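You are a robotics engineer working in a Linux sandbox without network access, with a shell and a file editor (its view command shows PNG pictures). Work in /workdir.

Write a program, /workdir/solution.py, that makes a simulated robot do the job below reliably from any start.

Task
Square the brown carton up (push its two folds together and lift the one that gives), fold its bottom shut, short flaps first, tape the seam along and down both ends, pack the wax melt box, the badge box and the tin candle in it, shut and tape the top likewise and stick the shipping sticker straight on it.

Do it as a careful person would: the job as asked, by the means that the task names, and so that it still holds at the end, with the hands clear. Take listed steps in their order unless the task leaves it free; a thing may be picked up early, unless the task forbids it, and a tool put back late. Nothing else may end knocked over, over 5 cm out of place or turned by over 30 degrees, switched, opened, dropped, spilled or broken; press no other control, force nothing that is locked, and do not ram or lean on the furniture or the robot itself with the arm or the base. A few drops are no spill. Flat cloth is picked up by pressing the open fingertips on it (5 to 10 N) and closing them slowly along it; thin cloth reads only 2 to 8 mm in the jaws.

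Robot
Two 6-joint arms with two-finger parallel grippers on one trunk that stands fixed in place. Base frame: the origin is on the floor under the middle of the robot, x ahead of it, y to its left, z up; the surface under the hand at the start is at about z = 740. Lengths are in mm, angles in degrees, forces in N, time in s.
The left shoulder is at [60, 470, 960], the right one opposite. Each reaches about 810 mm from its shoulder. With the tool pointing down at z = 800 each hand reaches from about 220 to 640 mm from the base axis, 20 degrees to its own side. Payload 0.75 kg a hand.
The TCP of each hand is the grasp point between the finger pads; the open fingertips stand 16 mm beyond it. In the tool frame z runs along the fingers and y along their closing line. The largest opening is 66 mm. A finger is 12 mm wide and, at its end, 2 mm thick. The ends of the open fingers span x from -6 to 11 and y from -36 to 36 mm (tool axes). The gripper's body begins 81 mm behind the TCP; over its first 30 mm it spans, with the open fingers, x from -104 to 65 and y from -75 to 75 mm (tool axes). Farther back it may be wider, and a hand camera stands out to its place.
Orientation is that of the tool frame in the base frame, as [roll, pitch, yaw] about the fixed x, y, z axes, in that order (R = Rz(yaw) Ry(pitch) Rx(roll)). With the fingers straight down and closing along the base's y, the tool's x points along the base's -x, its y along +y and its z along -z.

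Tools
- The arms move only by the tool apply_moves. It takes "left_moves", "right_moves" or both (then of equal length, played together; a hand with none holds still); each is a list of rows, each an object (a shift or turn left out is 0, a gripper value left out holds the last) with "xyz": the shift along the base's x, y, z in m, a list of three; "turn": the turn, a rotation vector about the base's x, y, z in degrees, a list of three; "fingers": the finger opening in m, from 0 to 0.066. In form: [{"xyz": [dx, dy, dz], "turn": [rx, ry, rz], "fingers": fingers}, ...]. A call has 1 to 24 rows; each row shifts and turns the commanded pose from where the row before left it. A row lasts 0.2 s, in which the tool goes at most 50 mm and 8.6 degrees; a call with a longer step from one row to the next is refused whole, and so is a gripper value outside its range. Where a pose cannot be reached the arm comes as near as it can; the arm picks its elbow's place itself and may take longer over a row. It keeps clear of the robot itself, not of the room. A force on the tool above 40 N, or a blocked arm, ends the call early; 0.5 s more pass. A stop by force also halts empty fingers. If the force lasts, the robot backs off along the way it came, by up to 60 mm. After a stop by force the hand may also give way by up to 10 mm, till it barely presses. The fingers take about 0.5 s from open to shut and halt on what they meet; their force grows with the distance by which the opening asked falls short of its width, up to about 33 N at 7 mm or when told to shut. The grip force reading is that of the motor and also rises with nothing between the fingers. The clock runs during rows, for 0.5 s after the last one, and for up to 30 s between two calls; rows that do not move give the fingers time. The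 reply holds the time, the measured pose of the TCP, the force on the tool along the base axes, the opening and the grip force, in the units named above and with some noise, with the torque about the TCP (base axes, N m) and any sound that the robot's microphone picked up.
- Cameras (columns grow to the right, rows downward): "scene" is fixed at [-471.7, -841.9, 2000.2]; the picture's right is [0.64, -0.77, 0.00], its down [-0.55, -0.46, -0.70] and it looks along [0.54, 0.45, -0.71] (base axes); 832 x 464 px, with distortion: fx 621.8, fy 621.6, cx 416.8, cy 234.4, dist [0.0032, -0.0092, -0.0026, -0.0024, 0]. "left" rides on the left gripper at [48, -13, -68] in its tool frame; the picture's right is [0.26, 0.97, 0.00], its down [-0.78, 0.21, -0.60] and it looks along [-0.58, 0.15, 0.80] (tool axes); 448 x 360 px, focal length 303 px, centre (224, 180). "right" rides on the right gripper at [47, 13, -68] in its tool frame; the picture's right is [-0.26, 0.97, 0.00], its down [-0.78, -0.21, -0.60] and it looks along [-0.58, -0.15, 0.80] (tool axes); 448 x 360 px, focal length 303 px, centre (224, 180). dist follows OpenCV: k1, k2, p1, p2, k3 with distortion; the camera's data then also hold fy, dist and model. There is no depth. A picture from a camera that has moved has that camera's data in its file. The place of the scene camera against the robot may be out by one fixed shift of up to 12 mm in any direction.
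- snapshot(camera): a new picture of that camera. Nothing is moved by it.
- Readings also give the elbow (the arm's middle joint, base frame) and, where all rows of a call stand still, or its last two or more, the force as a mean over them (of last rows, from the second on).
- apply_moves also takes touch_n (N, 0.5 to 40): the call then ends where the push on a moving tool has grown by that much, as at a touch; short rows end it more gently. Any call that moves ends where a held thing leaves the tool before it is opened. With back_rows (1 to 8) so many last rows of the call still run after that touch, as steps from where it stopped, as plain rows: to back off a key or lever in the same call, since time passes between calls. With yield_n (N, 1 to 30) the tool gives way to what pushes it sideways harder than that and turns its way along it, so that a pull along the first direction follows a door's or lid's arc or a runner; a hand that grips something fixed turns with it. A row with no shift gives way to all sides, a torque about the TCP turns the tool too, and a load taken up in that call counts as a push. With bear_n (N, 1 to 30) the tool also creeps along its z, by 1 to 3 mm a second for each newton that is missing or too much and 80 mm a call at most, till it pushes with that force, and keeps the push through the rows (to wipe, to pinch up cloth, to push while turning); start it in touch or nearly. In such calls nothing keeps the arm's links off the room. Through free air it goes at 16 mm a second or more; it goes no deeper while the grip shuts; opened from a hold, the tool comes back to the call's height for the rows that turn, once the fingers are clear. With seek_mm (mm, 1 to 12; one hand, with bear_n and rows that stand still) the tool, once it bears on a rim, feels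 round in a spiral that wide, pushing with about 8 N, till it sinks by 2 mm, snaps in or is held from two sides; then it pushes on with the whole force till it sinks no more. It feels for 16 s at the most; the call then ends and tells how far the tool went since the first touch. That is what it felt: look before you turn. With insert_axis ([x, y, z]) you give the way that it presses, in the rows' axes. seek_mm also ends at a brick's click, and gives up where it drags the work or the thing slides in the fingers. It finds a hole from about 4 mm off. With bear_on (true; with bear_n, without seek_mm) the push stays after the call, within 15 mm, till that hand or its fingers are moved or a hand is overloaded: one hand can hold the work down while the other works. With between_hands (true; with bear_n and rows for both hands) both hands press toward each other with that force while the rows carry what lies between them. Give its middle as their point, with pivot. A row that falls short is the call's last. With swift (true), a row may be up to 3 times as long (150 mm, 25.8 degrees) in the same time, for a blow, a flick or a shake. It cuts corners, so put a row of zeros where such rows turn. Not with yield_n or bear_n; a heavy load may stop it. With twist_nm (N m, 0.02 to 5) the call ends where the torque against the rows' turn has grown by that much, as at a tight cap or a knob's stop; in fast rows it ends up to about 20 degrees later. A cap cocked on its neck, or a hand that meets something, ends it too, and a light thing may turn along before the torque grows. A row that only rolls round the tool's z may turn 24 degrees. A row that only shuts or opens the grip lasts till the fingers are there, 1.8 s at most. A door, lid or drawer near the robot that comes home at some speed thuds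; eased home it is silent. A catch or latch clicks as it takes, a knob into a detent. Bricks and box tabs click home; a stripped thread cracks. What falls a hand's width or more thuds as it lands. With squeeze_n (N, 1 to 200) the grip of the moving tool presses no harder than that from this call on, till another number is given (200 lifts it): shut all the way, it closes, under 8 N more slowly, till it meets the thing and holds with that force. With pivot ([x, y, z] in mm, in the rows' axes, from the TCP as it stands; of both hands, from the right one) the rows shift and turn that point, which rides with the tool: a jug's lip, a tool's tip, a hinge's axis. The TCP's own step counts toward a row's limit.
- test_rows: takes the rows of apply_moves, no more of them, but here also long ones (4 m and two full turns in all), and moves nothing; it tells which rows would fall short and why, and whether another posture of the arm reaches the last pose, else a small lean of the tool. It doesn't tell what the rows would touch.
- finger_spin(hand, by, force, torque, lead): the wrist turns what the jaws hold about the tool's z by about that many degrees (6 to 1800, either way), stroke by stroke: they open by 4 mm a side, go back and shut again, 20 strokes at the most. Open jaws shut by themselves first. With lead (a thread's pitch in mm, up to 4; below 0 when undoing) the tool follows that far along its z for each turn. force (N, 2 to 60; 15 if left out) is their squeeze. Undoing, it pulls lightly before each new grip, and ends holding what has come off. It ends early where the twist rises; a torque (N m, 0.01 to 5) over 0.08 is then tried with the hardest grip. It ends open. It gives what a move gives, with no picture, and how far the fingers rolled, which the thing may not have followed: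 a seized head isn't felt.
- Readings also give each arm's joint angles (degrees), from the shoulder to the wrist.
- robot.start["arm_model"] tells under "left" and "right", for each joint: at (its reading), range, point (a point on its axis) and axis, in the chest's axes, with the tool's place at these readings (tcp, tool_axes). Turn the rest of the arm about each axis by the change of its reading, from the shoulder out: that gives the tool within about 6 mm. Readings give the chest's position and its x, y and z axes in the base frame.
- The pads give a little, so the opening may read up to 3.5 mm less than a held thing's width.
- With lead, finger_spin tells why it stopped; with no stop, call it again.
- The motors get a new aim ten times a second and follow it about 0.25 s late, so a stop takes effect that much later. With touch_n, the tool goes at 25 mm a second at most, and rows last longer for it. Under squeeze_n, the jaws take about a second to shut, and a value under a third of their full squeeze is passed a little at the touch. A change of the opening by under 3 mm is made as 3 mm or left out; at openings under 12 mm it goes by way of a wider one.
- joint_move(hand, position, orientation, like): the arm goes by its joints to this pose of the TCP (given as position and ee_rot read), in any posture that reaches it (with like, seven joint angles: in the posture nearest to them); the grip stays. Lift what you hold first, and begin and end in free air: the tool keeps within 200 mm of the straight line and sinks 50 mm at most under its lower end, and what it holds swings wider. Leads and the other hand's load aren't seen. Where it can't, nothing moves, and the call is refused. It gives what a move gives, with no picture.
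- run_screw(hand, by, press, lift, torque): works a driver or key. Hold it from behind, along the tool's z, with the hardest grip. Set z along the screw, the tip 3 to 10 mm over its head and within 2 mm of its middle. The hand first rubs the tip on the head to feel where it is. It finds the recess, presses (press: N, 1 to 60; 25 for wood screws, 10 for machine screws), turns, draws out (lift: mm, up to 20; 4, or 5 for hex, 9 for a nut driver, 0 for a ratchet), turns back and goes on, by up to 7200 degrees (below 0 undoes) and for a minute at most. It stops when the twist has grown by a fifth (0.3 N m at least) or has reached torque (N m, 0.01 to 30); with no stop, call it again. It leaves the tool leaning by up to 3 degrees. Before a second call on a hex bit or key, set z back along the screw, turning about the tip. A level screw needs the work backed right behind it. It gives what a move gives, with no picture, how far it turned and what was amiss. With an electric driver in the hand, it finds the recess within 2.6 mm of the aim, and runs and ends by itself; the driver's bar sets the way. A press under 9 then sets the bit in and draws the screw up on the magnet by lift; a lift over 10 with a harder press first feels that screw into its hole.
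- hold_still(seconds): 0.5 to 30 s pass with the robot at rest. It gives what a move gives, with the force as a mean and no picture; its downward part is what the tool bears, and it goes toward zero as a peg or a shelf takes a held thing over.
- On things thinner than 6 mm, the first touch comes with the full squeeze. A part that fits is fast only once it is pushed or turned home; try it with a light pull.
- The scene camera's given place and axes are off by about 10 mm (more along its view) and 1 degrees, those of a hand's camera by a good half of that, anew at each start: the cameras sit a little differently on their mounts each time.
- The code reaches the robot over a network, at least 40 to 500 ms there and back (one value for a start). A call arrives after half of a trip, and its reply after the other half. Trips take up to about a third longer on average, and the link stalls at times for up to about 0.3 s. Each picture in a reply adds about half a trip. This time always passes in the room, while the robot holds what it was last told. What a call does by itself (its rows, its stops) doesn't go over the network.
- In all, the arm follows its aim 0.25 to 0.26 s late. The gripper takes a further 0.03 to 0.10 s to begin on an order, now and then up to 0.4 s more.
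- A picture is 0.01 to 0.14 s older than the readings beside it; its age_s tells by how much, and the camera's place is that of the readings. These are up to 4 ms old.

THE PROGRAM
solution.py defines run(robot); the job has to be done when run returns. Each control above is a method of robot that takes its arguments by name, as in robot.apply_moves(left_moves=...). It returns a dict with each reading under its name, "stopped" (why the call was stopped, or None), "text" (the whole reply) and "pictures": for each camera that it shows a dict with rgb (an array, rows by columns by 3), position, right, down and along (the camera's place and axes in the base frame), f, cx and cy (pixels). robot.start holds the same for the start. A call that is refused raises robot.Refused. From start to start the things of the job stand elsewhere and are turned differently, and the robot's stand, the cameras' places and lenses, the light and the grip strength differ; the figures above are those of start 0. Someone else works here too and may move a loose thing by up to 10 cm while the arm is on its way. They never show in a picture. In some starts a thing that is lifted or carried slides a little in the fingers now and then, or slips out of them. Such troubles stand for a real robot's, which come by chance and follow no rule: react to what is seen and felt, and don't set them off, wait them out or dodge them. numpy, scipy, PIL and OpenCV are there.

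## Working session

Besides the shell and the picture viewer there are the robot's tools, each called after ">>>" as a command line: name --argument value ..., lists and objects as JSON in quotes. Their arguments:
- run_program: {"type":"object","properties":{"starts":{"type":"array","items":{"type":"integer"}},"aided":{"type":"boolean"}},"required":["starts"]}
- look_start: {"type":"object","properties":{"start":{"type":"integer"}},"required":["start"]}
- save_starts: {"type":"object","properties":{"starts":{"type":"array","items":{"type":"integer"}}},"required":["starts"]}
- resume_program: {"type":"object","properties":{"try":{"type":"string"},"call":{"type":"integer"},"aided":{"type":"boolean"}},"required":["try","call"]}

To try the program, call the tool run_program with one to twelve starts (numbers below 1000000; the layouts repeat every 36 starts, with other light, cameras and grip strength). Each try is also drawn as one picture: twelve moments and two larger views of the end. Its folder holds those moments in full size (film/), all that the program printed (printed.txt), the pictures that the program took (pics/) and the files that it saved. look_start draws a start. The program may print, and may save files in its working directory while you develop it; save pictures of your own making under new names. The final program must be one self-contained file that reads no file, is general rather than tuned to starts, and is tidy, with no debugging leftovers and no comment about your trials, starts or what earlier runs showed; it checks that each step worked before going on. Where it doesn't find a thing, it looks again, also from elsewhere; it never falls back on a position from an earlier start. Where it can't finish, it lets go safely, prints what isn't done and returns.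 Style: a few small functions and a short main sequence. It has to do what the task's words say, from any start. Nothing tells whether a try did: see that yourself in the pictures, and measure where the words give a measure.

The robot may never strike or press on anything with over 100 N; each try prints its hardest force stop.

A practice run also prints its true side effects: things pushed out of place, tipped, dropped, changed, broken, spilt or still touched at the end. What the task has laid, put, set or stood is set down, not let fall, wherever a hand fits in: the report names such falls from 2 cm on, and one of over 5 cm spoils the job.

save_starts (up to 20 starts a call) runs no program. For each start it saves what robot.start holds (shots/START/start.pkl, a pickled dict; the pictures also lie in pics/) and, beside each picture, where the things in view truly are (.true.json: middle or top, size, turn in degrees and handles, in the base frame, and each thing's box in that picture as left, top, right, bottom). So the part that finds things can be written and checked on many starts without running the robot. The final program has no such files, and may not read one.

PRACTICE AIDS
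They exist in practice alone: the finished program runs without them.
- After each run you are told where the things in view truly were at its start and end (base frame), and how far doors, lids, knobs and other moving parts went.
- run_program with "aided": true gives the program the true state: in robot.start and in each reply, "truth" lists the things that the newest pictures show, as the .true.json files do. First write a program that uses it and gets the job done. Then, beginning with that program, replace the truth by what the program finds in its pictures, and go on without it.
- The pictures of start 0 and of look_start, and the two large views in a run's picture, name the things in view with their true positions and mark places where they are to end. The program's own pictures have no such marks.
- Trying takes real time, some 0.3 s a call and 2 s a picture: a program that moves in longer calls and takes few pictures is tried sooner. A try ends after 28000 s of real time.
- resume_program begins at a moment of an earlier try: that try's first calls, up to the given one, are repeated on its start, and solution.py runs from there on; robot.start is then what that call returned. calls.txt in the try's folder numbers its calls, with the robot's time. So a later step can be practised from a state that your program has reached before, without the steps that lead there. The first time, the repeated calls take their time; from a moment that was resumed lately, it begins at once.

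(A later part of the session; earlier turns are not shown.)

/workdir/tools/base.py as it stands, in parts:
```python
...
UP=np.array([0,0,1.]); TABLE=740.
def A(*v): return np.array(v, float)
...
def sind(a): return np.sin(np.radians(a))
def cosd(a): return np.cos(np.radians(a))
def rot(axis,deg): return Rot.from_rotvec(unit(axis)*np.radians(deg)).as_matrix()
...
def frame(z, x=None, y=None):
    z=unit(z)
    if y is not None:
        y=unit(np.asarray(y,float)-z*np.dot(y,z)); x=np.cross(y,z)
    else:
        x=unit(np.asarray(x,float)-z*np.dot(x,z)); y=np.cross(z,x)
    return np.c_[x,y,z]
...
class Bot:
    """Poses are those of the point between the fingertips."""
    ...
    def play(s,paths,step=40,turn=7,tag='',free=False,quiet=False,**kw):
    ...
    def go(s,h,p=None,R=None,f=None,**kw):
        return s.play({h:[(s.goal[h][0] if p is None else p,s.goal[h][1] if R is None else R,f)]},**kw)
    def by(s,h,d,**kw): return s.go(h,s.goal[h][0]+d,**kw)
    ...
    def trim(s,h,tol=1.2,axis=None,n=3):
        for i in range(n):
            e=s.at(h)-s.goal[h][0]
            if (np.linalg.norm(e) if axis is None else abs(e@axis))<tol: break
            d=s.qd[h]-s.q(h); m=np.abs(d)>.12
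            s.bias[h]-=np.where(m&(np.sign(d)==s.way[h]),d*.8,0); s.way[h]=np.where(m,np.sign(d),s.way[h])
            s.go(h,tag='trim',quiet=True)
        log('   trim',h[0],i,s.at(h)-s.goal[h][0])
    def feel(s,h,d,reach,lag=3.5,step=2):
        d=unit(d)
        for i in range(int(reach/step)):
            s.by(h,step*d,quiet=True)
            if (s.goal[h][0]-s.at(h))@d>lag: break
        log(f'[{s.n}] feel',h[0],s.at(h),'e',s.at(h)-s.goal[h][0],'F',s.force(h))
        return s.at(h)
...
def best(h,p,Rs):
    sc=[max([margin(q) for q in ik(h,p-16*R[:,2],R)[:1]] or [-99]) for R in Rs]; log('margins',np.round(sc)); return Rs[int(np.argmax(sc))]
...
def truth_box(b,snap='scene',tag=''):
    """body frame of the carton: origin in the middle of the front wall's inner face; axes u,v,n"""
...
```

>>> resume_program --try "017_start33" --call 1 --aided true

```text
start 33: the program ran to its end; ended at 32 s after 39 calls; force stops 0; side effects: none; picture: runs/023_start33/film.png
truly, at the start (base frame, mm): brown carton middle [469.0, -5.0, 742.0], turned -90.0 degrees; wax melt box middle [469.0, 180.0, 756.0], turned 0.0 degrees; brown carton inside top [424.0, -5.0, 818.0], turned -90.0 degrees; badge box middle [612.0, 133.0, 754.0], turned 179.0 degrees; tin candle middle [457.0, 272.0, 758.0], turned 40.0 degrees; shipping sticker middle [554.0, 290.0, 815.0], turned -90.0 degrees; brown carton front bottom flap middle [380.0, -5.0, 742.0], turned to 0.0 degrees (shut 90.0, open 0.0); brown carton back bottom flap middle [380.0, -155.0, 751.0], turned to 0.0 degrees (shut 90.0, open 0.0); brown carton left bottom flap middle [384.0, 25.0, 748.0], turned to 0.0 degrees (shut 90.0, open 0.0); label feeder middle [580.0, 290.0, 777.0], turned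 -90.0 degrees; brown carton right bottom flap middle [384.0, -185.0, 744.0], turned to -0.0 degrees (shut 90.0, open 0.0); brown carton left wall middle [469.0, 25.0, 748.0], turned to 2.0 degrees (shut 90.0, open 0.0); brown carton back wall middle [469.0, -155.0, 751.0], turned to 178.0 degrees (shut 90.0, open 0.0); brown carton right wall middle [469.0, -185.0, 744.0], turned to 2.0 degrees (shut 90.0, open 0.0); brown carton left top flap middle [554.0, 25.0, 748.0], turned to 0.0 degrees (shut 90.0, open 0.0); brown carton front top flap middle [558.0, -5.0, 742.0], turned to 0.0 degrees (shut 90.0, open 0.0)
truly, at the end (base frame, mm): brown carton middle [445.0, -65.0, 742.0], turned -99.0 degrees; wax melt box middle [469.0, 180.0, 756.0], turned 0.0 degrees; badge box middle [612.0, 133.0, 754.0], turned 179.0 degrees; tin candle middle [457.0, 272.0, 758.0], turned 40.0 degrees; shipping sticker middle [554.0, 290.0, 815.0], turned -90.0 degrees; brown carton back wall middle [421.0, -214.0, 751.0], turned to 178.0 degrees (shut 90.0, open 0.0); brown carton right wall middle [417.0, -243.0, 744.0], turned to 2.0 degrees (shut 90.0, open 0.0); brown carton back bottom flap middle [334.0, -200.0, 751.0], turned to 0.0 degrees (shut 90.0, open 0.0); brown carton left wall middle [449.0, -36.0, 748.0], turned to 2.0 degrees (shut 90.0, open 0.0); brown carton back top flap middle [509.0, -227.0, 751.0], turned to 0.0 degrees (shut 90.0, open 0.0); brown carton front bottom flap middle [357.0, -52.0, 742.0], turned to 0.0 degrees (shut 90.0, open 0.0); brown carton front top flap middle [533.0, -79.0, 742.0], turned to 0.0 degrees (shut 90.0, open 0.0); brown carton right bottom flap middle [333.0, -230.0, 744.0], turned to 0.0 degrees (shut 90.0, open 0.0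); brown carton right top flap middle [501.0, -256.0, 744.0], turned to -0.0 degrees (shut 90.0, open 0.0); brown carton left bottom flap middle [366.0, -23.0, 748.0], turned to 0.0 degrees (shut 90.0, open 0.0); brown carton left top flap middle [533.0, -49.0, 748.0], turned to 0.0 degrees (shut 90.0, open 0.0)
truly, parts that move: brown carton front bottom flap turns from 90 (shut) to 0 (open) degrees: 0 at the start, 0 to 0 on the way, 0 at the end; brown carton back bottom flap turns from 90 (shut) to 0 (open) degrees: 0 at the start, 0 to 0 on the way, 0 at the end; brown carton left bottom flap turns from 90 (shut) to 0 (open) degrees: 0 at the start, 0 to 0 on the way, 0 at the end; brown carton right bottom flap turns from 90 (shut) to 0 (open) degrees: -0 at the start, -0 to -0 on the way, 0 at the end; brown carton left wall turns from 90 (shut) to 0 (open) degrees: 2 at the start, 2 to 2 on the way, 2 at the end; brown carton back wall turns from 90 (shut) to 0 (open) degrees: 178 at the start, 178 to 178 on the way, 178 at the end; brown carton right wall turns from 90 (shut) to 0 (open) degrees: 2 at the start, 2 to 2 on the way, 2 at the end; brown carton left top flap turns from 90 (shut) to 0 (open) degrees: 0 at the start, 0 to 0 on the way, 0 at the end
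```

```bash
cd /workdir; tools/lg | grep -v snap | cut -c1-150
```

```text
[1] jump left [330.9 379.1 1000.1] e [0.9 -0.9 0.1] q [19 -13 113 0 81 19] 
 box o [469. -5. 743.7] c [469. -80. 746.2] u az -90.0 uz -0.00 vz -0.00 th 2.0
[3] r [430.4 -113.3 802.9] e [1.4 -3.2 -0.7] F [-3 -4 0] op 66.0 q [44 42 73 0 66 44]
[4] r [430.8 -111.8 766.3] e [1.8 -1.7 0.7] F [0 0 0] op 66.0 q [44 45 75 0 60 44]
[13] feel r [429.8 -108.9 752.8] e [0.8 1.2 5.2] F [-4.6 -4.9 15.1]
 box o [470.8 -3.1 745. ] c [470.7 -78.1 746.7] u az -90.0 uz -0.01 vz -0.00 th 2.0
[15] r [391.7 -152.4 753. ] e [2.7 7.7 5.4] F [3 3 2] op 66.0 q [44 37 94 0 48 44]
 box o [434.4 -45.1 745.9] c [434.3 -120.1 747. ] u az -90.1 uz -0.02 vz -0.00 th 2.0
[17] r [391.5 -153.9 752.8] e [2.5 6.2 5.2] F [0 3 3] op 66.0 q [44 37 94 0 48 63]
 box o [467.1 -66.5 745.9] c [442.6 -137.4 747. ] u az -109.1 uz -0.02 vz -0.00 th 2.0
[19] r [391.8 -154.9 753. ] e [2.8 5.2 5.4] F [1 1 1] op 66.0 q [44 36 94 0 48 28]
 box o [425.4 -43.8 745.9] c [433.2 -118.4 747. ] u az -84.0 uz -0.02 vz -0.00 th 2.0
[21] r [410.9 -129.1 752.8] e [1.9 1. 5.2] F [-6 -7 13] op 66.0 q [44 42 84 0 54 44]
 box o [470.2 -29.5 744.7] c [459.7 -103.7 746.8] u az -98.1 uz -0.01 vz 0.00 th 2.0
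[23] r [408.7 -127.5 786.3] e [-0.3 2.6 -1.3] F [0 1 -2] op 66.0 q [45 38 83 0 59 44]
 box o [470.5 -29.5 743.7] c [459.7 -103.7 746.3] u az -98.3 uz -0.00 vz -0.00 th 2.0
[25] r [459. -103.2 761.9] e [-0.7 0.5 -3.7] F [-3 -3 1] op 66.0 q [43 51 64 0 66 51]
[34] feel r [459.5 -102. 753.2] e [-0.2 1.8 5.6] F [-3.4 -2.9 9.4]
[35] r [432.6 -138.3 753.5] e [2.9 5.5 5.9] F [4 3 2] op 65.8 q [42 43 82 0 54 50]
 box o [444.9 -64.5 745.9] c [433.9 -138.6 747. ] u az -98.4 uz -0.02 vz -0.00 th 2.0
[37] r [432. -140.3 753.7] e [2.3 3.5 6.1] F [2 2 0] op 66.0 q [42 42 82 0 54 70]
 box o [444.7 -65.4 743.7] c [433.2 -139.5 746.3] u az -98.9 uz -0.00 vz 0.00 th 2.0
[39] r [428.4 -143.5 787.8] e [-1.3 0.3 0.2] F [1 0 -1] op 66.0 q [42 38 82 0 59 70]
```

```bash
cd /workdir
cat > tools/e15.py <<'EOF'
def run(robot):
    b=Bot(robot)
    B=truth_box(b); u,v=B['R'][:,0],B['R'][:,1]; o=B['o']*A(1,1,0)+TABLE*UP
    P=lambda a,c,z:o+a*u+c*v+z*UP
    RL=frame(sind(25)*v-cosd(25)*UP+.15*u,y=-v); RL=best('left',P(-15,-140,20),[RL,RL@rot(UP,180)])
    RR=frame(-u-UP,x=-v)
    b.play({'left':[(P(-15,-140,70),RL,0)],'right':[(P(268,-30,70),RR,20)]},free=True)
    b.play({'left':[(P(-15,-140,12),RL,0)],'right':[(P(268,-30,20),RR,20)]},free=True)
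    z0=b.feel('left',-UP,30)[2]-TABLE; z1=b.feel('right',-UP,30)[2]-TABLE
    b.go('left',P(-15,-140,z0+4.5)); b.trim('left',axis=UP,tol=.7)
    for i in range(4): b.by('left',5*v,tag='in',quiet=True); b.trim('left',axis=UP,tol=1)
    b.feel('left',-UP,20,lag=7)
    B=truth_box(b); o=B['o']*A(1,1,0)+TABLE*UP; u,v=B['R'][:,0],B['R'][:,1]
    def fold(th,push,press=0):
        du=np.interp(th,[2,45,90,125],[-9.6,-12.8,-3.6,4.7]); dz=np.interp(th,[2,45],[1,-3.6])
        return (P(105+150*cosd(th)+du-push,-30,3.5+150*sind(th)+dz+z1-8.3)-press*(cosd(th)*u+sind(th)*UP),RR)
    b.go('right',P(268,-30,z1+1.5)); b.go('right',*fold(2,6),step=6)
    b.play({'right':[fold(t,6) for t in range(5,46,4)]},tag='crack'); truth_box(b)
    b.play({'right':[fold(t,3) for t in range(41,8,-4)]},tag='down'); truth_box(b)
    b.by('left',-15*v+10*UP); b.by('left',80*UP)
    B=truth_box(b); o=B['o']*A(1,1,0)+TABLE*UP; u,v=B['R'][:,0],B['R'][:,1]
    RL=frame(sind(38)*u-cosd(38)*UP,x=v)
    b.go('left',P(-122,-30,90),RL,free=True); b.go('left',P(-122,-30,14),free=True)
    z0=b.feel('left',-UP,30)[2]-TABLE
    b.go('left',P(-105,-30,z0+2),step=6); truth_box(b)
    b.go('right',*fold(10,15),step=6); truth_box(b)
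    for a in (10,25,40,55,70):
        b.play({'right':[fold(t,np.interp(t,[10,40,85],[18,15,6]),np.interp(t,[55,85],[0,4])) for t in (a+5,a+10,a+15)]},tag=f'th{a+15}'); truth_box(b)
    b.by('left',-40*u+10*UP); truth_box(b); b.by('left',-60*u+150*UP)
    for a in (85,105):
        b.play({'right':[fold(t,6,4) for t in (a+5,a+10,a+15,a+20)]},tag=f'th{a+20}'); truth_box(b)
    b.play({'right':[fold(t,0,2) for t in range(120,89,-5)]},tag='back'); truth_box(b)
    b.by('right',30*u+30*UP); truth_box(b)
    robot.hold_still(seconds=20); truth_box(b)
EOF
cat tools/base.py tools/e15.py > solution.py
```

```text
(no output)
```

>>> resume_program --try "023_start33" --call 39 --aided true

```text
start 33: the program ran to its end; ended at 117 s after 80 calls; force stops 1, the hardest at 45 N; side effects: none; picture: runs/024_start33/film.png
truly, at the start (base frame, mm): brown carton middle [469.0, -5.0, 742.0], turned -90.0 degrees; wax melt box middle [469.0, 180.0, 756.0], turned 0.0 degrees; brown carton inside top [424.0, -5.0, 818.0], turned -90.0 degrees; badge box middle [612.0, 133.0, 754.0], turned 179.0 degrees; tin candle middle [457.0, 272.0, 758.0], turned 40.0 degrees; shipping sticker middle [554.0, 290.0, 815.0], turned -90.0 degrees; brown carton front bottom flap middle [380.0, -5.0, 742.0], turned to 0.0 degrees (shut 90.0, open 0.0); brown carton back bottom flap middle [380.0, -155.0, 751.0], turned to 0.0 degrees (shut 90.0, open 0.0); brown carton left bottom flap middle [384.0, 25.0, 748.0], turned to 0.0 degrees (shut 90.0, open 0.0); label feeder middle [580.0, 290.0, 777.0], turned -90.0 degrees; brown carton right bottom flap middle [384.0, -185.0, 744.0], turned to -0.0 degrees (shut 90.0, open 0.0); brown carton left wall middle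 [469.0, 25.0, 748.0], turned to 2.0 degrees (shut 90.0, open 0.0); brown carton back wall middle [469.0, -155.0, 751.0], turned to 178.0 degrees (shut 90.0, open 0.0); brown carton right wall middle [469.0, -185.0, 744.0], turned to 2.0 degrees (shut 90.0, open 0.0); brown carton left top flap middle [554.0, 25.0, 748.0], turned to 0.0 degrees (shut 90.0, open 0.0); brown carton front top flap middle [558.0, -5.0, 742.0], turned to 0.0 degrees (shut 90.0, open 0.0)
truly, at the end (base frame, mm): brown carton middle [454.0, -59.0, 742.0], turned -100.0 degrees; wax melt box middle [469.0, 180.0, 756.0], turned 0.0 degrees; brown carton inside top [410.0, -52.0, 819.0], turned -100.0 degrees; badge box middle [612.0, 133.0, 754.0], turned 179.0 degrees; tin candle middle [457.0, 272.0, 758.0], turned 40.0 degrees; shipping sticker middle [554.0, 290.0, 815.0], turned -90.0 degrees; brown carton back wall middle [429.0, -207.0, 751.0], turned to 178.0 degrees (shut 90.0, open 0.0); brown carton back bottom flap middle [342.0, -192.0, 751.0], turned to 0.0 degrees (shut 90.0, open 0.0); brown carton right wall middle [424.0, -237.0, 744.0], turned to 2.0 degrees (shut 90.0, open 0.0); brown carton right bottom flap middle [341.0, -223.0, 744.0], turned to -0.0 degrees (shut 90.0, open 0.0); brown carton back top flap middle [517.0, -222.0, 751.0], turned to 0.0 degrees (shut 90.0, open 0.0); brown carton right top flap middle [508.0, -251.0, 744.0], turned to -0.0 degrees (shut 90.0, open 0.0); brown carton front bottom flap middle [367.0, -44.0, 742.0], turned to -0.0 degrees (shut 90.0, open 0.0); brown carton left wall middle [459.0, -30.0, 748.0], turned to 2.0 degrees (shut 90.0, open 0.0); label feeder middle [580.0, 290.0, 777.0], turned -90.0 degrees; brown carton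 left bottom flap middle [376.0, -15.0, 748.0], turned to 0.1 degrees (shut 90.0, open 0.0)
truly, parts that move: brown carton front bottom flap turns from 90 (shut) to 0 (open) degrees: 0 at the start, 0 to 0 on the way, -0 at the end; brown carton back bottom flap turns from 90 (shut) to 0 (open) degrees: 0 at the start, 0 to 0 on the way, 0 at the end; brown carton left bottom flap turns from 90 (shut) to 0 (open) degrees: 0 at the start, 0 to 0.1 on the way, 0.1 at the end; brown carton right bottom flap turns from 90 (shut) to 0 (open) degrees: -0 at the start, -0 to -0 on the way, -0 at the end; brown carton left wall turns from 90 (shut) to 0 (open) degrees: 2 at the start, 2 to 2 on the way, 2 at the end; brown carton back wall turns from 90 (shut) to 0 (open) degrees: 178 at the start, 178 to 178 on the way, 178 at the end; brown carton right wall turns from 90 (shut) to 0 (open) degrees: 2 at the start, 2 to 2 on the way, 2 at the end; brown carton left top flap turns from 90 (shut) to 0 (open) degrees: 0 at the start, 0 to 0 on the way, 0 at the end
```

```bash
cd /workdir; tools/lg | grep -v 'snap\|trim' | cut -c1-120
```

```text
 box o [444.7 -65.4 743.7] c [433.2 -139.5 746.3] u az -98.9 uz -0.00 vz 0.00 th 2.0
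margins [-1. 27.]
[2] l [308.5 -27.9 808.4] e [-0.3 1.1 -1.5] F [0 2 0] op 0.0 q [70 37 86 -27 40 -9]
[2] r [375.3 -327.3 809.8] e [1.7 -1.7 0.2] F [1 0 0] op 19.8 q [-1 18 134 70 48 -51]
[3] l [309.1 -29. 753.5] e [0.4 -0. 1.6] F [0 0 1] op 0.0 q [70 43 86 -31 35 -4]
[3] r [378.3 -326.4 768.3] e [4.7 -0.9 8.7] F [-9 0 27] op 19.8 q [-2 27 133 78 46 -62]
[10] feel l [310. -30.9 742.1] e [1.3 -1.9 4.2] F [-4.6 10.8 10.8]
[11] r [382.6 -326.6 769.1] e [8.9 -1.1 11.5] F [-3 0 8] op 19.8 q [-2 27 133 79 46 -62]
 stopped in row 1 (right hand): the force on the tool passed its limit at 45 N (the readings are from after the stop); t
[13] feel r [385. -326.4 769.3] e [2.4 0.2 4.2] F [-10. -0.7 26.3]
[14] l [310.2 -32.4 754.9] e [1.4 -3.5 8.4] F [1 -2 -1] op 0.0 q [70 44 85 -32 35 -3]
[26] feel l [330.3 -35.2 745.5] e [1.8 -3.2 7. ] F [-3.1 4.8 8.2]
 box o [454.8 -59.5 743.7] c [442.1 -133.4 746.3] u az -99.7 uz -0.00 vz 0.00 th 2.0
[28] r [382.1 -320.6 770.9] e [2.3 -2. 0.5] F [2 0 1] op 19.8 q [0 26 133 81 45 -63]
[29] r [384. -292. 768.3] e [-0.7 -1.7 -2.1] F [-3 -2 4] op 19.8 q [5 27 131 82 44 -59]
[30] crack r [391.2 -245.4 863.9] e [-1.5 -1.4 -2.8] F [1 -1 -3] op 19.8 q [14 11 127 68 45 -30]
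 box o [455. -60.5 743.7] c [442.4 -134.4 746.4] u az -99.6 uz 0.00 vz -0.00 th 2.0
[32] down r [382.3 -291. 786.6] e [-2.3 0. -1.3] F [1 1 1] op 19.8 q [5 23 132 78 45 -54]
 box o [455.4 -60.6 743.7] c [442.9 -134.5 746.3] u az -99.6 uz -0.00 vz 0.00 th 2.0
[34] l [313. -33. 749.7] e [-0.8 -3.5 1.2] F [2 -4 -2] op 0.0 q [70 45 84 -31 35 -3]
[35] l [313. -31.2 828.4] e [-0.7 -1.7 -0.1] F [0 -1 -2] op 0.0 q [70 36 83 -26 43 -10]
 box o [454.1 -59.4 743.7] c [441.6 -133.3 746.3] u az -99.6 uz -0.00 vz 0.00 th 2.0
[37] l [441. 62.6 828.9] e [-3.9 -3.3 -1.3] F [-2 2 2] op 0.0 q [36 37 86 45 46 -176]
 left hand out of reach, approached as far as the arm can: row 13 (row 13: joint 6 at its end (1 is at the shoulder); sh
[38] l [440.6 63.5 817.8] e [-4.3 -2.4 63.6] F [-3 2 1] op 0.0 q [36 38 86 45 46 -176]
 left hand out of reach, approached as far as the arm can: row 1 (row 1: joint 6 at its end (1 is at the shoulder); shor
[48] l [440.4 63.9 793. ] e [-0.2 0.4 -4.8] F [-2 2 1] op 0.0 q [36 41 85 45 44 -176]
 left hand out of reach, approached as far as the arm can: row 1 (row 1: joint 6 at its end (1 is at the shoulder); shor
[53] feel l [440.3 63.8 776.6] e [-0.1 -0.1 -6.3] F [-1.6 1.4 1.1]
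[54] l [440.3 50.1 771.5] e [-1.7 0.9 -7.2] F [-3 1 1] op 0.0 q [37 45 82 45 44 -175]
 box o [454. -59.3 743.7] c [441.5 -133.2 746.2] u az -99.6 uz -0.00 vz -0.00 th 2.0
[56] r [384.7 -279.4 788. ] e [-1.8 -0.7 -2.4] F [0 0 -3] op 19.8 q [8 23 131 80 43 -53]
 box o [453.9 -59.3 743.7] c [441.5 -133.3 746.3] u az -99.6 uz -0.00 vz -0.00 th 2.0
[58] th25 r [387. -264.5 823.7] e [-1.9 -0. -2.5] F [0 0 -2] op 19.8 q [10 17 130 74 44 -42]
 box o [454. -59.3 743.7] c [441.6 -133.2 746.4] u az -99.5 uz 0.00 vz 0.00 th 2.0
[60] th40 r [390.9 -245.2 855.2] e [-1.4 -1.1 -2.4] F [0 0 -2] op 19.8 q [13 13 127 69 45 -32]
 box o [453.9 -59.3 743.7] c [441.5 -133.2 746.4] u az -99.6 uz 0.00 vz -0.00 th 2.0
[62] th55 r [394.9 -221.9 881.2] e [-1.5 -1.6 -2.4] F [0 1 -2] op 19.8 q [17 10 124 66 44 -24]
 box o [453.9 -59.3 743.7] c [441.5 -133.3 746.3] u az -99.6 uz -0.00 vz -0.00 th 2.0
[64] th70 r [399.4 -192.7 895.7] e [-1.9 -1.3 -4.1] F [-4 -1 1] op 19.8 q [22 10 120 63 43 -16]
 box o [454. -59.3 743.7] c [441.5 -133.2 746.3] u az -99.5 uz -0.00 vz 0.00 th 2.0
[66] th85 r [404.5 -160.8 901. ] e [-2.1 -0.8 -5.2] F [-2 -2 0] op 19.8 q [26 12 116 62 41 -10]
 box o [454. -59.3 743.7] c [441.5 -133.2 746.3] u az -99.5 uz -0.00 vz 0.00 th 2.0
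[68] l [444.7 66.6 779. ] e [-4. -22. -9.8] F [3 -2 -2] op 0.0 q [35 43 83 44 45 -175]
 left hand out of reach, approached as far as the arm can: row 2 (row 2: joint 6 at its end (1 is at the shoulder); shor
 box o [454. -59.3 743.7] c [441.5 -133.2 746.3] u az -99.5 uz -0.00 vz 0.00 th 2.0
[70] l [457.7 124.9 937.3] e [3. -0.9 8.2] F [0 0 -2] op 0.0 q [29 25 82 36 64 -166]
[71] th105 r [411.8 -115. 895.7] e [-2.5 -0.3 -6.1] F [-3 -2 0] op 19.8 q [32 17 109 61 38 -5]
 box o [454. -59.3 743.7] c [441.5 -133.2 746.3] u az -99.5 uz -0.00 vz 0.00 th 2.0
[73] th125 r [417.6 -74.9 874.2] e [-3.5 -0.9 -6.3] F [-3 -2 1] op 19.8 q [36 24 103 62 35 -3]
 box o [454. -59.3 743.7] c [441.5 -133.2 746.3] u az -99.5 uz -0.00 vz 0.00 th 2.0
[75] back r [407.2 -153.3 906.6] e [-0.3 1. -2.2] F [3 2 -1] op 19.8 q [27 13 114 61 41 -8]
 box o [454. -59.4 743.7] c [441.5 -133.3 746.3] u az -99.6 uz -0.00 vz 0.00 th 2.0
[77] r [403.4 -183. 935.9] e [0.8 0.9 -2.8] F [2 1 -1] op 19.8 q [23 7 116 57 46 -6]
 box o [454.1 -59.4 743.7] c [441.6 -133.3 746.3] u az -99.6 uz -0.00 vz 0.00 th 2.0
 box o [454.1 -59.4 743.7] c [441.6 -133.3 746.3] u az -99.6 uz -0.00 vz 0.00 th 2.0
```

```bash
cd /workdir; ls; cat tools/base.py
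```

```text
pics
runs
shots
solution.py
start0
tools
view
import numpy as np, cv2, json, time, pickle
from scipy.spatial.transform import Rotation as Rot
np.set_printoptions(precision=1, suppress=True, linewidth=200)
UP=np.array([0,0,1.]); TABLE=740.
def A(*v): return np.array(v, float)
def unit(v): v=np.asarray(v,float); return v/np.linalg.norm(v)
def sind(a): return np.sin(np.radians(a))
def cosd(a): return np.cos(np.radians(a))
def rot(axis,deg): return Rot.from_rotvec(unit(axis)*np.radians(deg)).as_matrix()
def rotvec(R): return Rot.from_matrix(R).as_rotvec(degrees=True)
def frame(z, x=None, y=None):
    z=unit(z)
    if y is not None:
        y=unit(np.asarray(y,float)-z*np.dot(y,z)); x=np.cross(y,z)
    else:
        x=unit(np.asarray(x,float)-z*np.dot(x,z)); y=np.cross(z,x)
    return np.c_[x,y,z]
DOWN=frame([0,0,-1],x=[-1,0,0])
SIDE={'left':1,'right':-1}
LIM=A([-175,175],[-104,70],[2,178],[-175,175],[-105,126],[-175,175])
def fk(h,q):
    """q: six angles as read (without the dummy third)."""
    s=SIDE[h]; Y=[0,1,0]; Z=[0,0,1]
    R=rot(Z,-s*q[0])@rot(Y,q[1]); p=A(60,470*s,960)+R@A(60,0,300); el=p
    R=R@rot(Y,q[2]); p=p+R@A(0,0,300); wr=p
    R=R@rot(Z,-s*q[3])@rot(Y,q[4])@rot(Z,-s*q[5])
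    return p+R@A(0,0,200),R,el,wr
def ik(h,p,R):
    s=SIDE[h]; w=np.asarray(p)-200*R[:,2]-A(60,470*s,960)
    yaw=np.degrees(np.arctan2(w[1],w[0])); r=np.hypot(w[0],w[1]); d=np.linalg.norm(w); a=np.hypot(60,300)
    c=(d*d-a*a-300**2)/(2*a*300)
    if abs(c)>1: return []
    bend=np.degrees(np.arccos(c)); off=np.degrees(np.arctan2(60,300))
    up=np.degrees(np.arctan2(r,w[2])-np.arctan2(300*sind(bend),a+300*cosd(bend)))
    q2,q3=up-off,bend+off
    M=(rot([0,0,1],yaw)@rot([0,1,0],q2+q3)).T@R
    e=Rot.from_matrix(M).as_euler('ZYZ',degrees=True)
    wrap=lambda a:(a+180)%360-180
    return [A(-s*yaw,q2,q3,-s*e[0],e[1],-s*e[2]),A(-s*yaw,q2,q3,wrap(-s*e[0]+180),-e[1],wrap(-s*e[2]+180))]
def margin(q): return min((q-LIM[:,0]).min(),(LIM[:,1]-q).min())
LOG=None
def log(*a):
    global LOG
    if LOG is None: LOG=open('log.txt','w')
    print(*a,file=LOG,flush=True)

def play_of(h,q):
    p,R,el,wr=fk(h,q); r=np.hypot(*((p+wr)/2-A(60,470*SIDE[h],0))[:2])/1000
    return A(0,2.4*r,.4,0,0,0),A(.12,.33+1.05*r,.3,.2,.25,.12)
def near_ik(h,p,R,q):
    S=ik(h,p,R)
    if not S: raise ValueError(f'out of reach {h} {p}')
    return min(S,key=lambda s:np.abs(s-q).sum())
def between(a,b,t): return a[0]+(b[0]-a[0])*t,Rot.from_rotvec(rotvec(b[1]@a[1].T)*t,degrees=True).as_matrix()@a[1]
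def apart(a,b,step,turn): return int(max(1,np.ceil(max(np.linalg.norm(b[0]-a[0])/step,np.linalg.norm(rotvec(b[1]@a[1].T))/turn)-1e-6)))
class Bot:
    """Poses are those of the point between the fingertips."""
    def __init__(s, robot):
        s.r=robot; s.last=robot.start; s.n=0; s.shots=[]; s.T={}; s.note(robot.start)
        s.aim={}; s.goal={}; s.qd={}; s.way={}; s.bias={}; s.anchor={}; s.run={}
        for h in SIDE: s.bias[h]=np.zeros(6); s.sync(h)
    def sync(s,h):
        q=s.q(h); s.qd[h]=q; s.anchor[h]=q.copy(); s.way[h]=np.zeros(6); s.run[h]=np.zeros(6); s.goal[h]=s.pose(h)
        s.aim[h]=fk(h,q-play_of(h,q)[0]-s.bias[h])[:2]
    def note(s,r):
        for t in r.get('truth') or []: s.T[t['name'].replace('brown carton ','')]=t
    def tcp(s,h): return np.array(s.last[h+'_position'],float), Rot.from_euler('xyz',s.last[h+'_ee_rot'],degrees=True).as_matrix()
    def pose(s,h): p,R=s.tcp(h); return p+16*R[:,2],R
    def at(s,h): return s.pose(h)[0]
    def q(s,h): return near_ik(h,*s.tcp(h),np.delete(s.last[h+'_joint angles'],2))
    def force(s,h): return np.array(s.last[h+'_contact_force'])
    def snap(s,cam,tag=''):
        r=s.r.snapshot(camera=cam); s.n+=1; s.note(r)
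        pic=r['pictures'][cam]
        s.shots.append(dict(n=s.n,cam=cam,tag=tag,pic={k:v for k,v in pic.items() if k!='rgb'},last={k:v for k,v in s.last.items() if k not in('pictures','truth','text')},truth=r.get('truth')))
        cv2.imwrite(f'v{s.n:03d}_{cam}.png',pic['rgb'][...,::-1])
        pickle.dump(s.shots,open('shots.pkl','wb'))
        tr={t['name'].replace('brown carton ',''):t for t in r.get('truth') or []}
        sh=lambda n:''.join(w[0] for w in n.split())
        c=tr.get('brown carton')
        log(f'  [{s.n}] snap',cam,tag,' '.join(sorted(f"{sh(n)}={t['now']:.0f}" for n,t in tr.items() if 'now' in t)), (c['centre'],c['yaw'],c['tilt']) if c else '')
        return pic
    def command(s,h,pose):
        q=near_ik(h,pose[0]-16*pose[1][:,2],pose[1],s.qd[h]); d=q-s.anchor[h]; m=np.abs(d)>.1
        s.run[h]=np.where(m,np.where(np.sign(d)==s.way[h],s.run[h],0)+np.abs(d),s.run[h])
        s.way[h]=np.where(m,np.sign(d),s.way[h]); s.anchor[h]=np.where(m,q,s.anchor[h]); s.qd[h]=q
        sag,hw=play_of(h,q)
        return fk(h,q-sag-s.bias[h]+hw*s.way[h])[:2]
    def play(s,paths,step=40,turn=7,tag='',free=False,quiet=False,**kw):
        rows={h:[] for h in paths}
        for i in range(len(next(iter(paths.values())))):
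            to={h:(np.asarray(paths[h][i][0],float),paths[h][i][1]) for h in paths}
            n=max(apart(s.goal[h],to[h],step,turn) for h in paths)
            for k in range(1,n+1):
                aim={h:s.command(h,between(s.goal[h],to[h],k/n)) for h in paths}
                m=max(apart(s.aim[h],aim[h],49,8.4) for h in paths)
                for h in paths:
                    row={'xyz':list((aim[h][0]-s.aim[h][0])/m/1000),'turn':list(rotvec(aim[h][1]@s.aim[h][1].T)/m)}
                    if len(paths[h][i])>2 and paths[h][i][2] is not None: row['fingers']=paths[h][i][2]/1000
                    rows[h]+=[row]*m; s.aim[h]=aim[h]
            s.goal.update(to)
        for i in range(0,len(next(iter(rows.values()))),24):
            s.last=s.r.apply_moves(**{h+'_moves':rows[h][i:i+24] for h in rows},**kw); s.n+=1
            st=s.last['stopped'] or ('short' if 'out of reach' in s.last['text'] else None)
            if st: break
        extra=[l for l in s.last['text'].split('\n') if not l.startswith(('left_','right_','chest','time','stops so')) and 'joints allow' not in l]
        for h in paths:
            p,R=s.pose(h)
            if not quiet or st: log(f'[{s.n}]',tag,h[0],p,'e',p-s.goal[h][0],'F',np.round(s.force(h)).astype(int),'op',s.last[h+'_opening'],'q',np.round(s.q(h)).astype(int))
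            if st: s.sync(h)
            elif free: s.bias[h]+=.7*(s.q(h)-s.qd[h])*(s.run[h]>.8)
        if extra: log('    ',' | '.join(extra)[:300])
        return st
    def go(s,h,p=None,R=None,f=None,**kw):
        return s.play({h:[(s.goal[h][0] if p is None else p,s.goal[h][1] if R is None else R,f)]},**kw)
    def by(s,h,d,**kw): return s.go(h,s.goal[h][0]+d,**kw)
    def grip(s,h,f,n=4,**kw): return s.play({h:[(*s.goal[h],f)]*n},tag='grip',**kw)
    def trim(s,h,tol=1.2,axis=None,n=3):
        for i in range(n):
            e=s.at(h)-s.goal[h][0]
            if (np.linalg.norm(e) if axis is None else abs(e@axis))<tol: break
            d=s.qd[h]-s.q(h); m=np.abs(d)>.12
            s.bias[h]-=np.where(m&(np.sign(d)==s.way[h]),d*.8,0); s.way[h]=np.where(m,np.sign(d),s.way[h])
            s.go(h,tag='trim',quiet=True)
        log('   trim',h[0],i,s.at(h)-s.goal[h][0])
    def feel(s,h,d,reach,lag=3.5,step=2):
        d=unit(d)
        for i in range(int(reach/step)):
            s.by(h,step*d,quiet=True)
            if (s.goal[h][0]-s.at(h))@d>lag: break
        log(f'[{s.n}] feel',h[0],s.at(h),'e',s.at(h)-s.goal[h][0],'F',s.force(h))
        return s.at(h)
    def jump(s,h,p,R,like=None):
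        q=near_ik(h,p-16*R[:,2],R,s.qd[h] if like is None else like); a=fk(h,q-play_of(h,q)[0])[:2]
        s.last=s.r.joint_move(hand=h,position=list(a[0]),orientation=list(Rot.from_matrix(a[1]).as_euler('xyz',degrees=True)),like=list(np.insert(q,2,0))); s.n+=1
        s.bias[h]=np.zeros(6); s.sync(h); s.aim[h]=a
        log(f'[{s.n}] jump',h,s.at(h),'e',s.at(h)-p,'q',np.round(s.q(h)).astype(int),s.last['stopped'] or '')
def best(h,p,Rs):
    sc=[max([margin(q) for q in ik(h,p-16*R[:,2],R)[:1]] or [-99]) for R in Rs]; log('margins',np.round(sc)); return Rs[int(np.argmax(sc))]
def view_pose(h,at,look,d,roll):
    s=SIDE[h]; look=unit(look); C=frame(look,x=roll)
    M=np.c_[unit([0.26*s,0.97,0]),unit([-.78,.21*s,-.6]),unit([-.58,.15*s,.8])]
    R=Rot.from_matrix(C@M.T).as_matrix(); p=at+d*.12*C[:,1]-d*look-R@A(48,-13*s,-68)
    return p+16*R[:,2],R
def look(b,h,at,lk,d,tag=''):
    c=[]
    for r in range(0,360,15):
        p,R=view_pose(h,at,lk,d,A(cosd(r),sind(r),.3*cosd(r+40)))
        S=ik(h,p-16*R[:,2],R)
        if S and p[2]>815 and (p-216*R[:,2])[2]>900 and (p-216*R[:,2])[0]>190: c.append((min(margin(S[0]),30)-abs(S[0][3])*.1-abs(S[0][5])*.03,r,p,R,S[0]))
    if not c: log('no view'); return
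    _,r,p,R,q=max(c,key=lambda x:x[0]); b.jump(h,p,R,like=q); return b.snap(h,tag)
def gunR(d,al):
    X=-d*cosd(al)-UP*sind(al); Y=-d*sind(al)+UP*cosd(al); return np.c_[X,Y,np.cross(X,Y)]
def gun_grasp(lean=0,sx=1,gx=-185):
    return A(gx,33.5,-15),frame(A(sind(lean),0,-cosd(lean)),x=A(sx,0,0))
def held(G,p,R): return p+R@G[0],R@G[1]
def truth_box(b,snap='scene',tag=''):
    """body frame of the carton: origin in the middle of the front wall's inner face; axes u,v,n"""
    b.T={}; b.snap(snap,tag); T=b.T
    th=[T[n]['now'] if n!='back wall' else 180-T[n]['now'] for n in ('left wall','right wall','back wall') if n in T][0]
    e=A(cosd(th),0,sind(th)); H=[A(-105,0,0),A(105,0,0),A(105,0,0)+150*e,A(-105,0,0)+150*e]; M=[];W=[]; fl={}
    for k,n in enumerate(['front','right','back','left']):
        d=unit(H[(k+1)%4]-H[k]); c=(H[k]+H[(k+1)%4])/2+1.75*np.cross([0,1,0],d); key='brown carton' if k==0 else n+' wall'
        if key in T: M.append(c); W.append(T[key]['centre'])
        for end,sg in (('top',1),('bottom',-1)):
            t=T.get(f'{n} {end} flap')
            if t: M.append(c+sg*A(0,(51,47)[k%2],0)); W.append(t['pivot']); fl[n+' '+end]=t['now']
    M=np.array(M);W=np.array(W); R=Rot.align_vectors(W-W.mean(0),M-M.mean(0))[0].as_matrix(); o=W.mean(0)-R@M.mean(0)
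    c=o+R@(75*e)
    log('   box o',o,'c',c,'u az %.1f'%np.degrees(np.arctan2(R[1,0],R[0,0])),'uz %.2f vz %.2f'%(R[2,0],R[2,1]),'th',th)
    return dict(o=o,R=R,th=th,c=c,flaps=fl)
def az(a): return A(cosd(a),sind(a),0)
```

```bash
cd /workdir; cat tools/e15.py; ls runs; ls tools
```

```text
def run(robot):
    b=Bot(robot)
    B=truth_box(b); u,v=B['R'][:,0],B['R'][:,1]; o=B['o']*A(1,1,0)+TABLE*UP
    P=lambda a,c,z:o+a*u+c*v+z*UP
    RL=frame(sind(25)*v-cosd(25)*UP+.15*u,y=-v); RL=best('left',P(-15,-140,20),[RL,RL@rot(UP,180)])
    RR=frame(-u-UP,x=-v)
    b.play({'left':[(P(-15,-140,70),RL,0)],'right':[(P(268,-30,70),RR,20)]},free=True)
    b.play({'left':[(P(-15,-140,12),RL,0)],'right':[(P(268,-30,20),RR,20)]},free=True)
    z0=b.feel('left',-UP,30)[2]-TABLE; z1=b.feel('right',-UP,30)[2]-TABLE
    b.go('left',P(-15,-140,z0+4.5)); b.trim('left',axis=UP,tol=.7)
    for i in range(4): b.by('left',5*v,tag='in',quiet=True); b.trim('left',axis=UP,tol=1)
    b.feel('left',-UP,20,lag=7)
    B=truth_box(b); o=B['o']*A(1,1,0)+TABLE*UP; u,v=B['R'][:,0],B['R'][:,1]
    def fold(th,push,press=0):
        du=np.interp(th,[2,45,90,125],[-9.6,-12.8,-3.6,4.7]); dz=np.interp(th,[2,45],[1,-3.6])
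        return (P(105+150*cosd(th)+du-push,-30,3.5+150*sind(th)+dz+z1-8.3)-press*(cosd(th)*u+sind(th)*UP),RR)
    b.go('right',P(268,-30,z1+1.5)); b.go('right',*fold(2,6),step=6)
    b.play({'right':[fold(t,6) for t in range(5,46,4)]},tag='crack'); truth_box(b)
    b.play({'right':[fold(t,3) for t in range(41,8,-4)]},tag='down'); truth_box(b)
    b.by('left',-15*v+10*UP); b.by('left',80*UP)
    B=truth_box(b); o=B['o']*A(1,1,0)+TABLE*UP; u,v=B['R'][:,0],B['R'][:,1]
    RL=frame(sind(38)*u-cosd(38)*UP,x=v)
    b.go('left',P(-122,-30,90),RL,free=True); b.go('left',P(-122,-30,14),free=True)
    z0=b.feel('left',-UP,30)[2]-TABLE
    b.go('left',P(-105,-30,z0+2),step=6); truth_box(b)
    b.go('right',*fold(10,15),step=6); truth_box(b)
    for a in (10,25,40,55,70):
        b.play({'right':[fold(t,np.interp(t,[10,40,85],[18,15,6]),np.interp(t,[55,85],[0,4])) for t in (a+5,a+10,a+15)]},tag=f'th{a+15}'); truth_box(b)
    b.by('left',-40*u+10*UP); truth_box(b); b.by('left',-60*u+150*UP)
    for a in (85,105):
        b.play({'right':[fold(t,6,4) for t in (a+5,a+10,a+15,a+20)]},tag=f'th{a+20}'); truth_box(b)
    b.play({'right':[fold(t,0,2) for t in range(120,89,-5)]},tag='back'); truth_box(b)
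    b.by('right',30*u+30*UP); truth_box(b)
    robot.hold_still(seconds=20); truth_box(b)
002_start1
004_start0
005_start0
006_start1
008_start252
009_start252
010_start252
011_start252
012_start14
013_start33
013_start38
014_start33
015_start33
016_start33
017_start33
018_start33
019_start33
020_start33
021_start33
022_start33
023_start33
024_start33
base.py
base_old.py
cal1.py
e1.py
e10.py
e11.py
e12.py
e13.py
e14.py
e15.py
e2.py
e3.py
e4.py
e5.py
e6.py
e7.py
e8.py
e9.py
fric.py
fric2.py
layouts.py
lg
o2.py
ortho.py
sheet.py
show.py
vis.py
```

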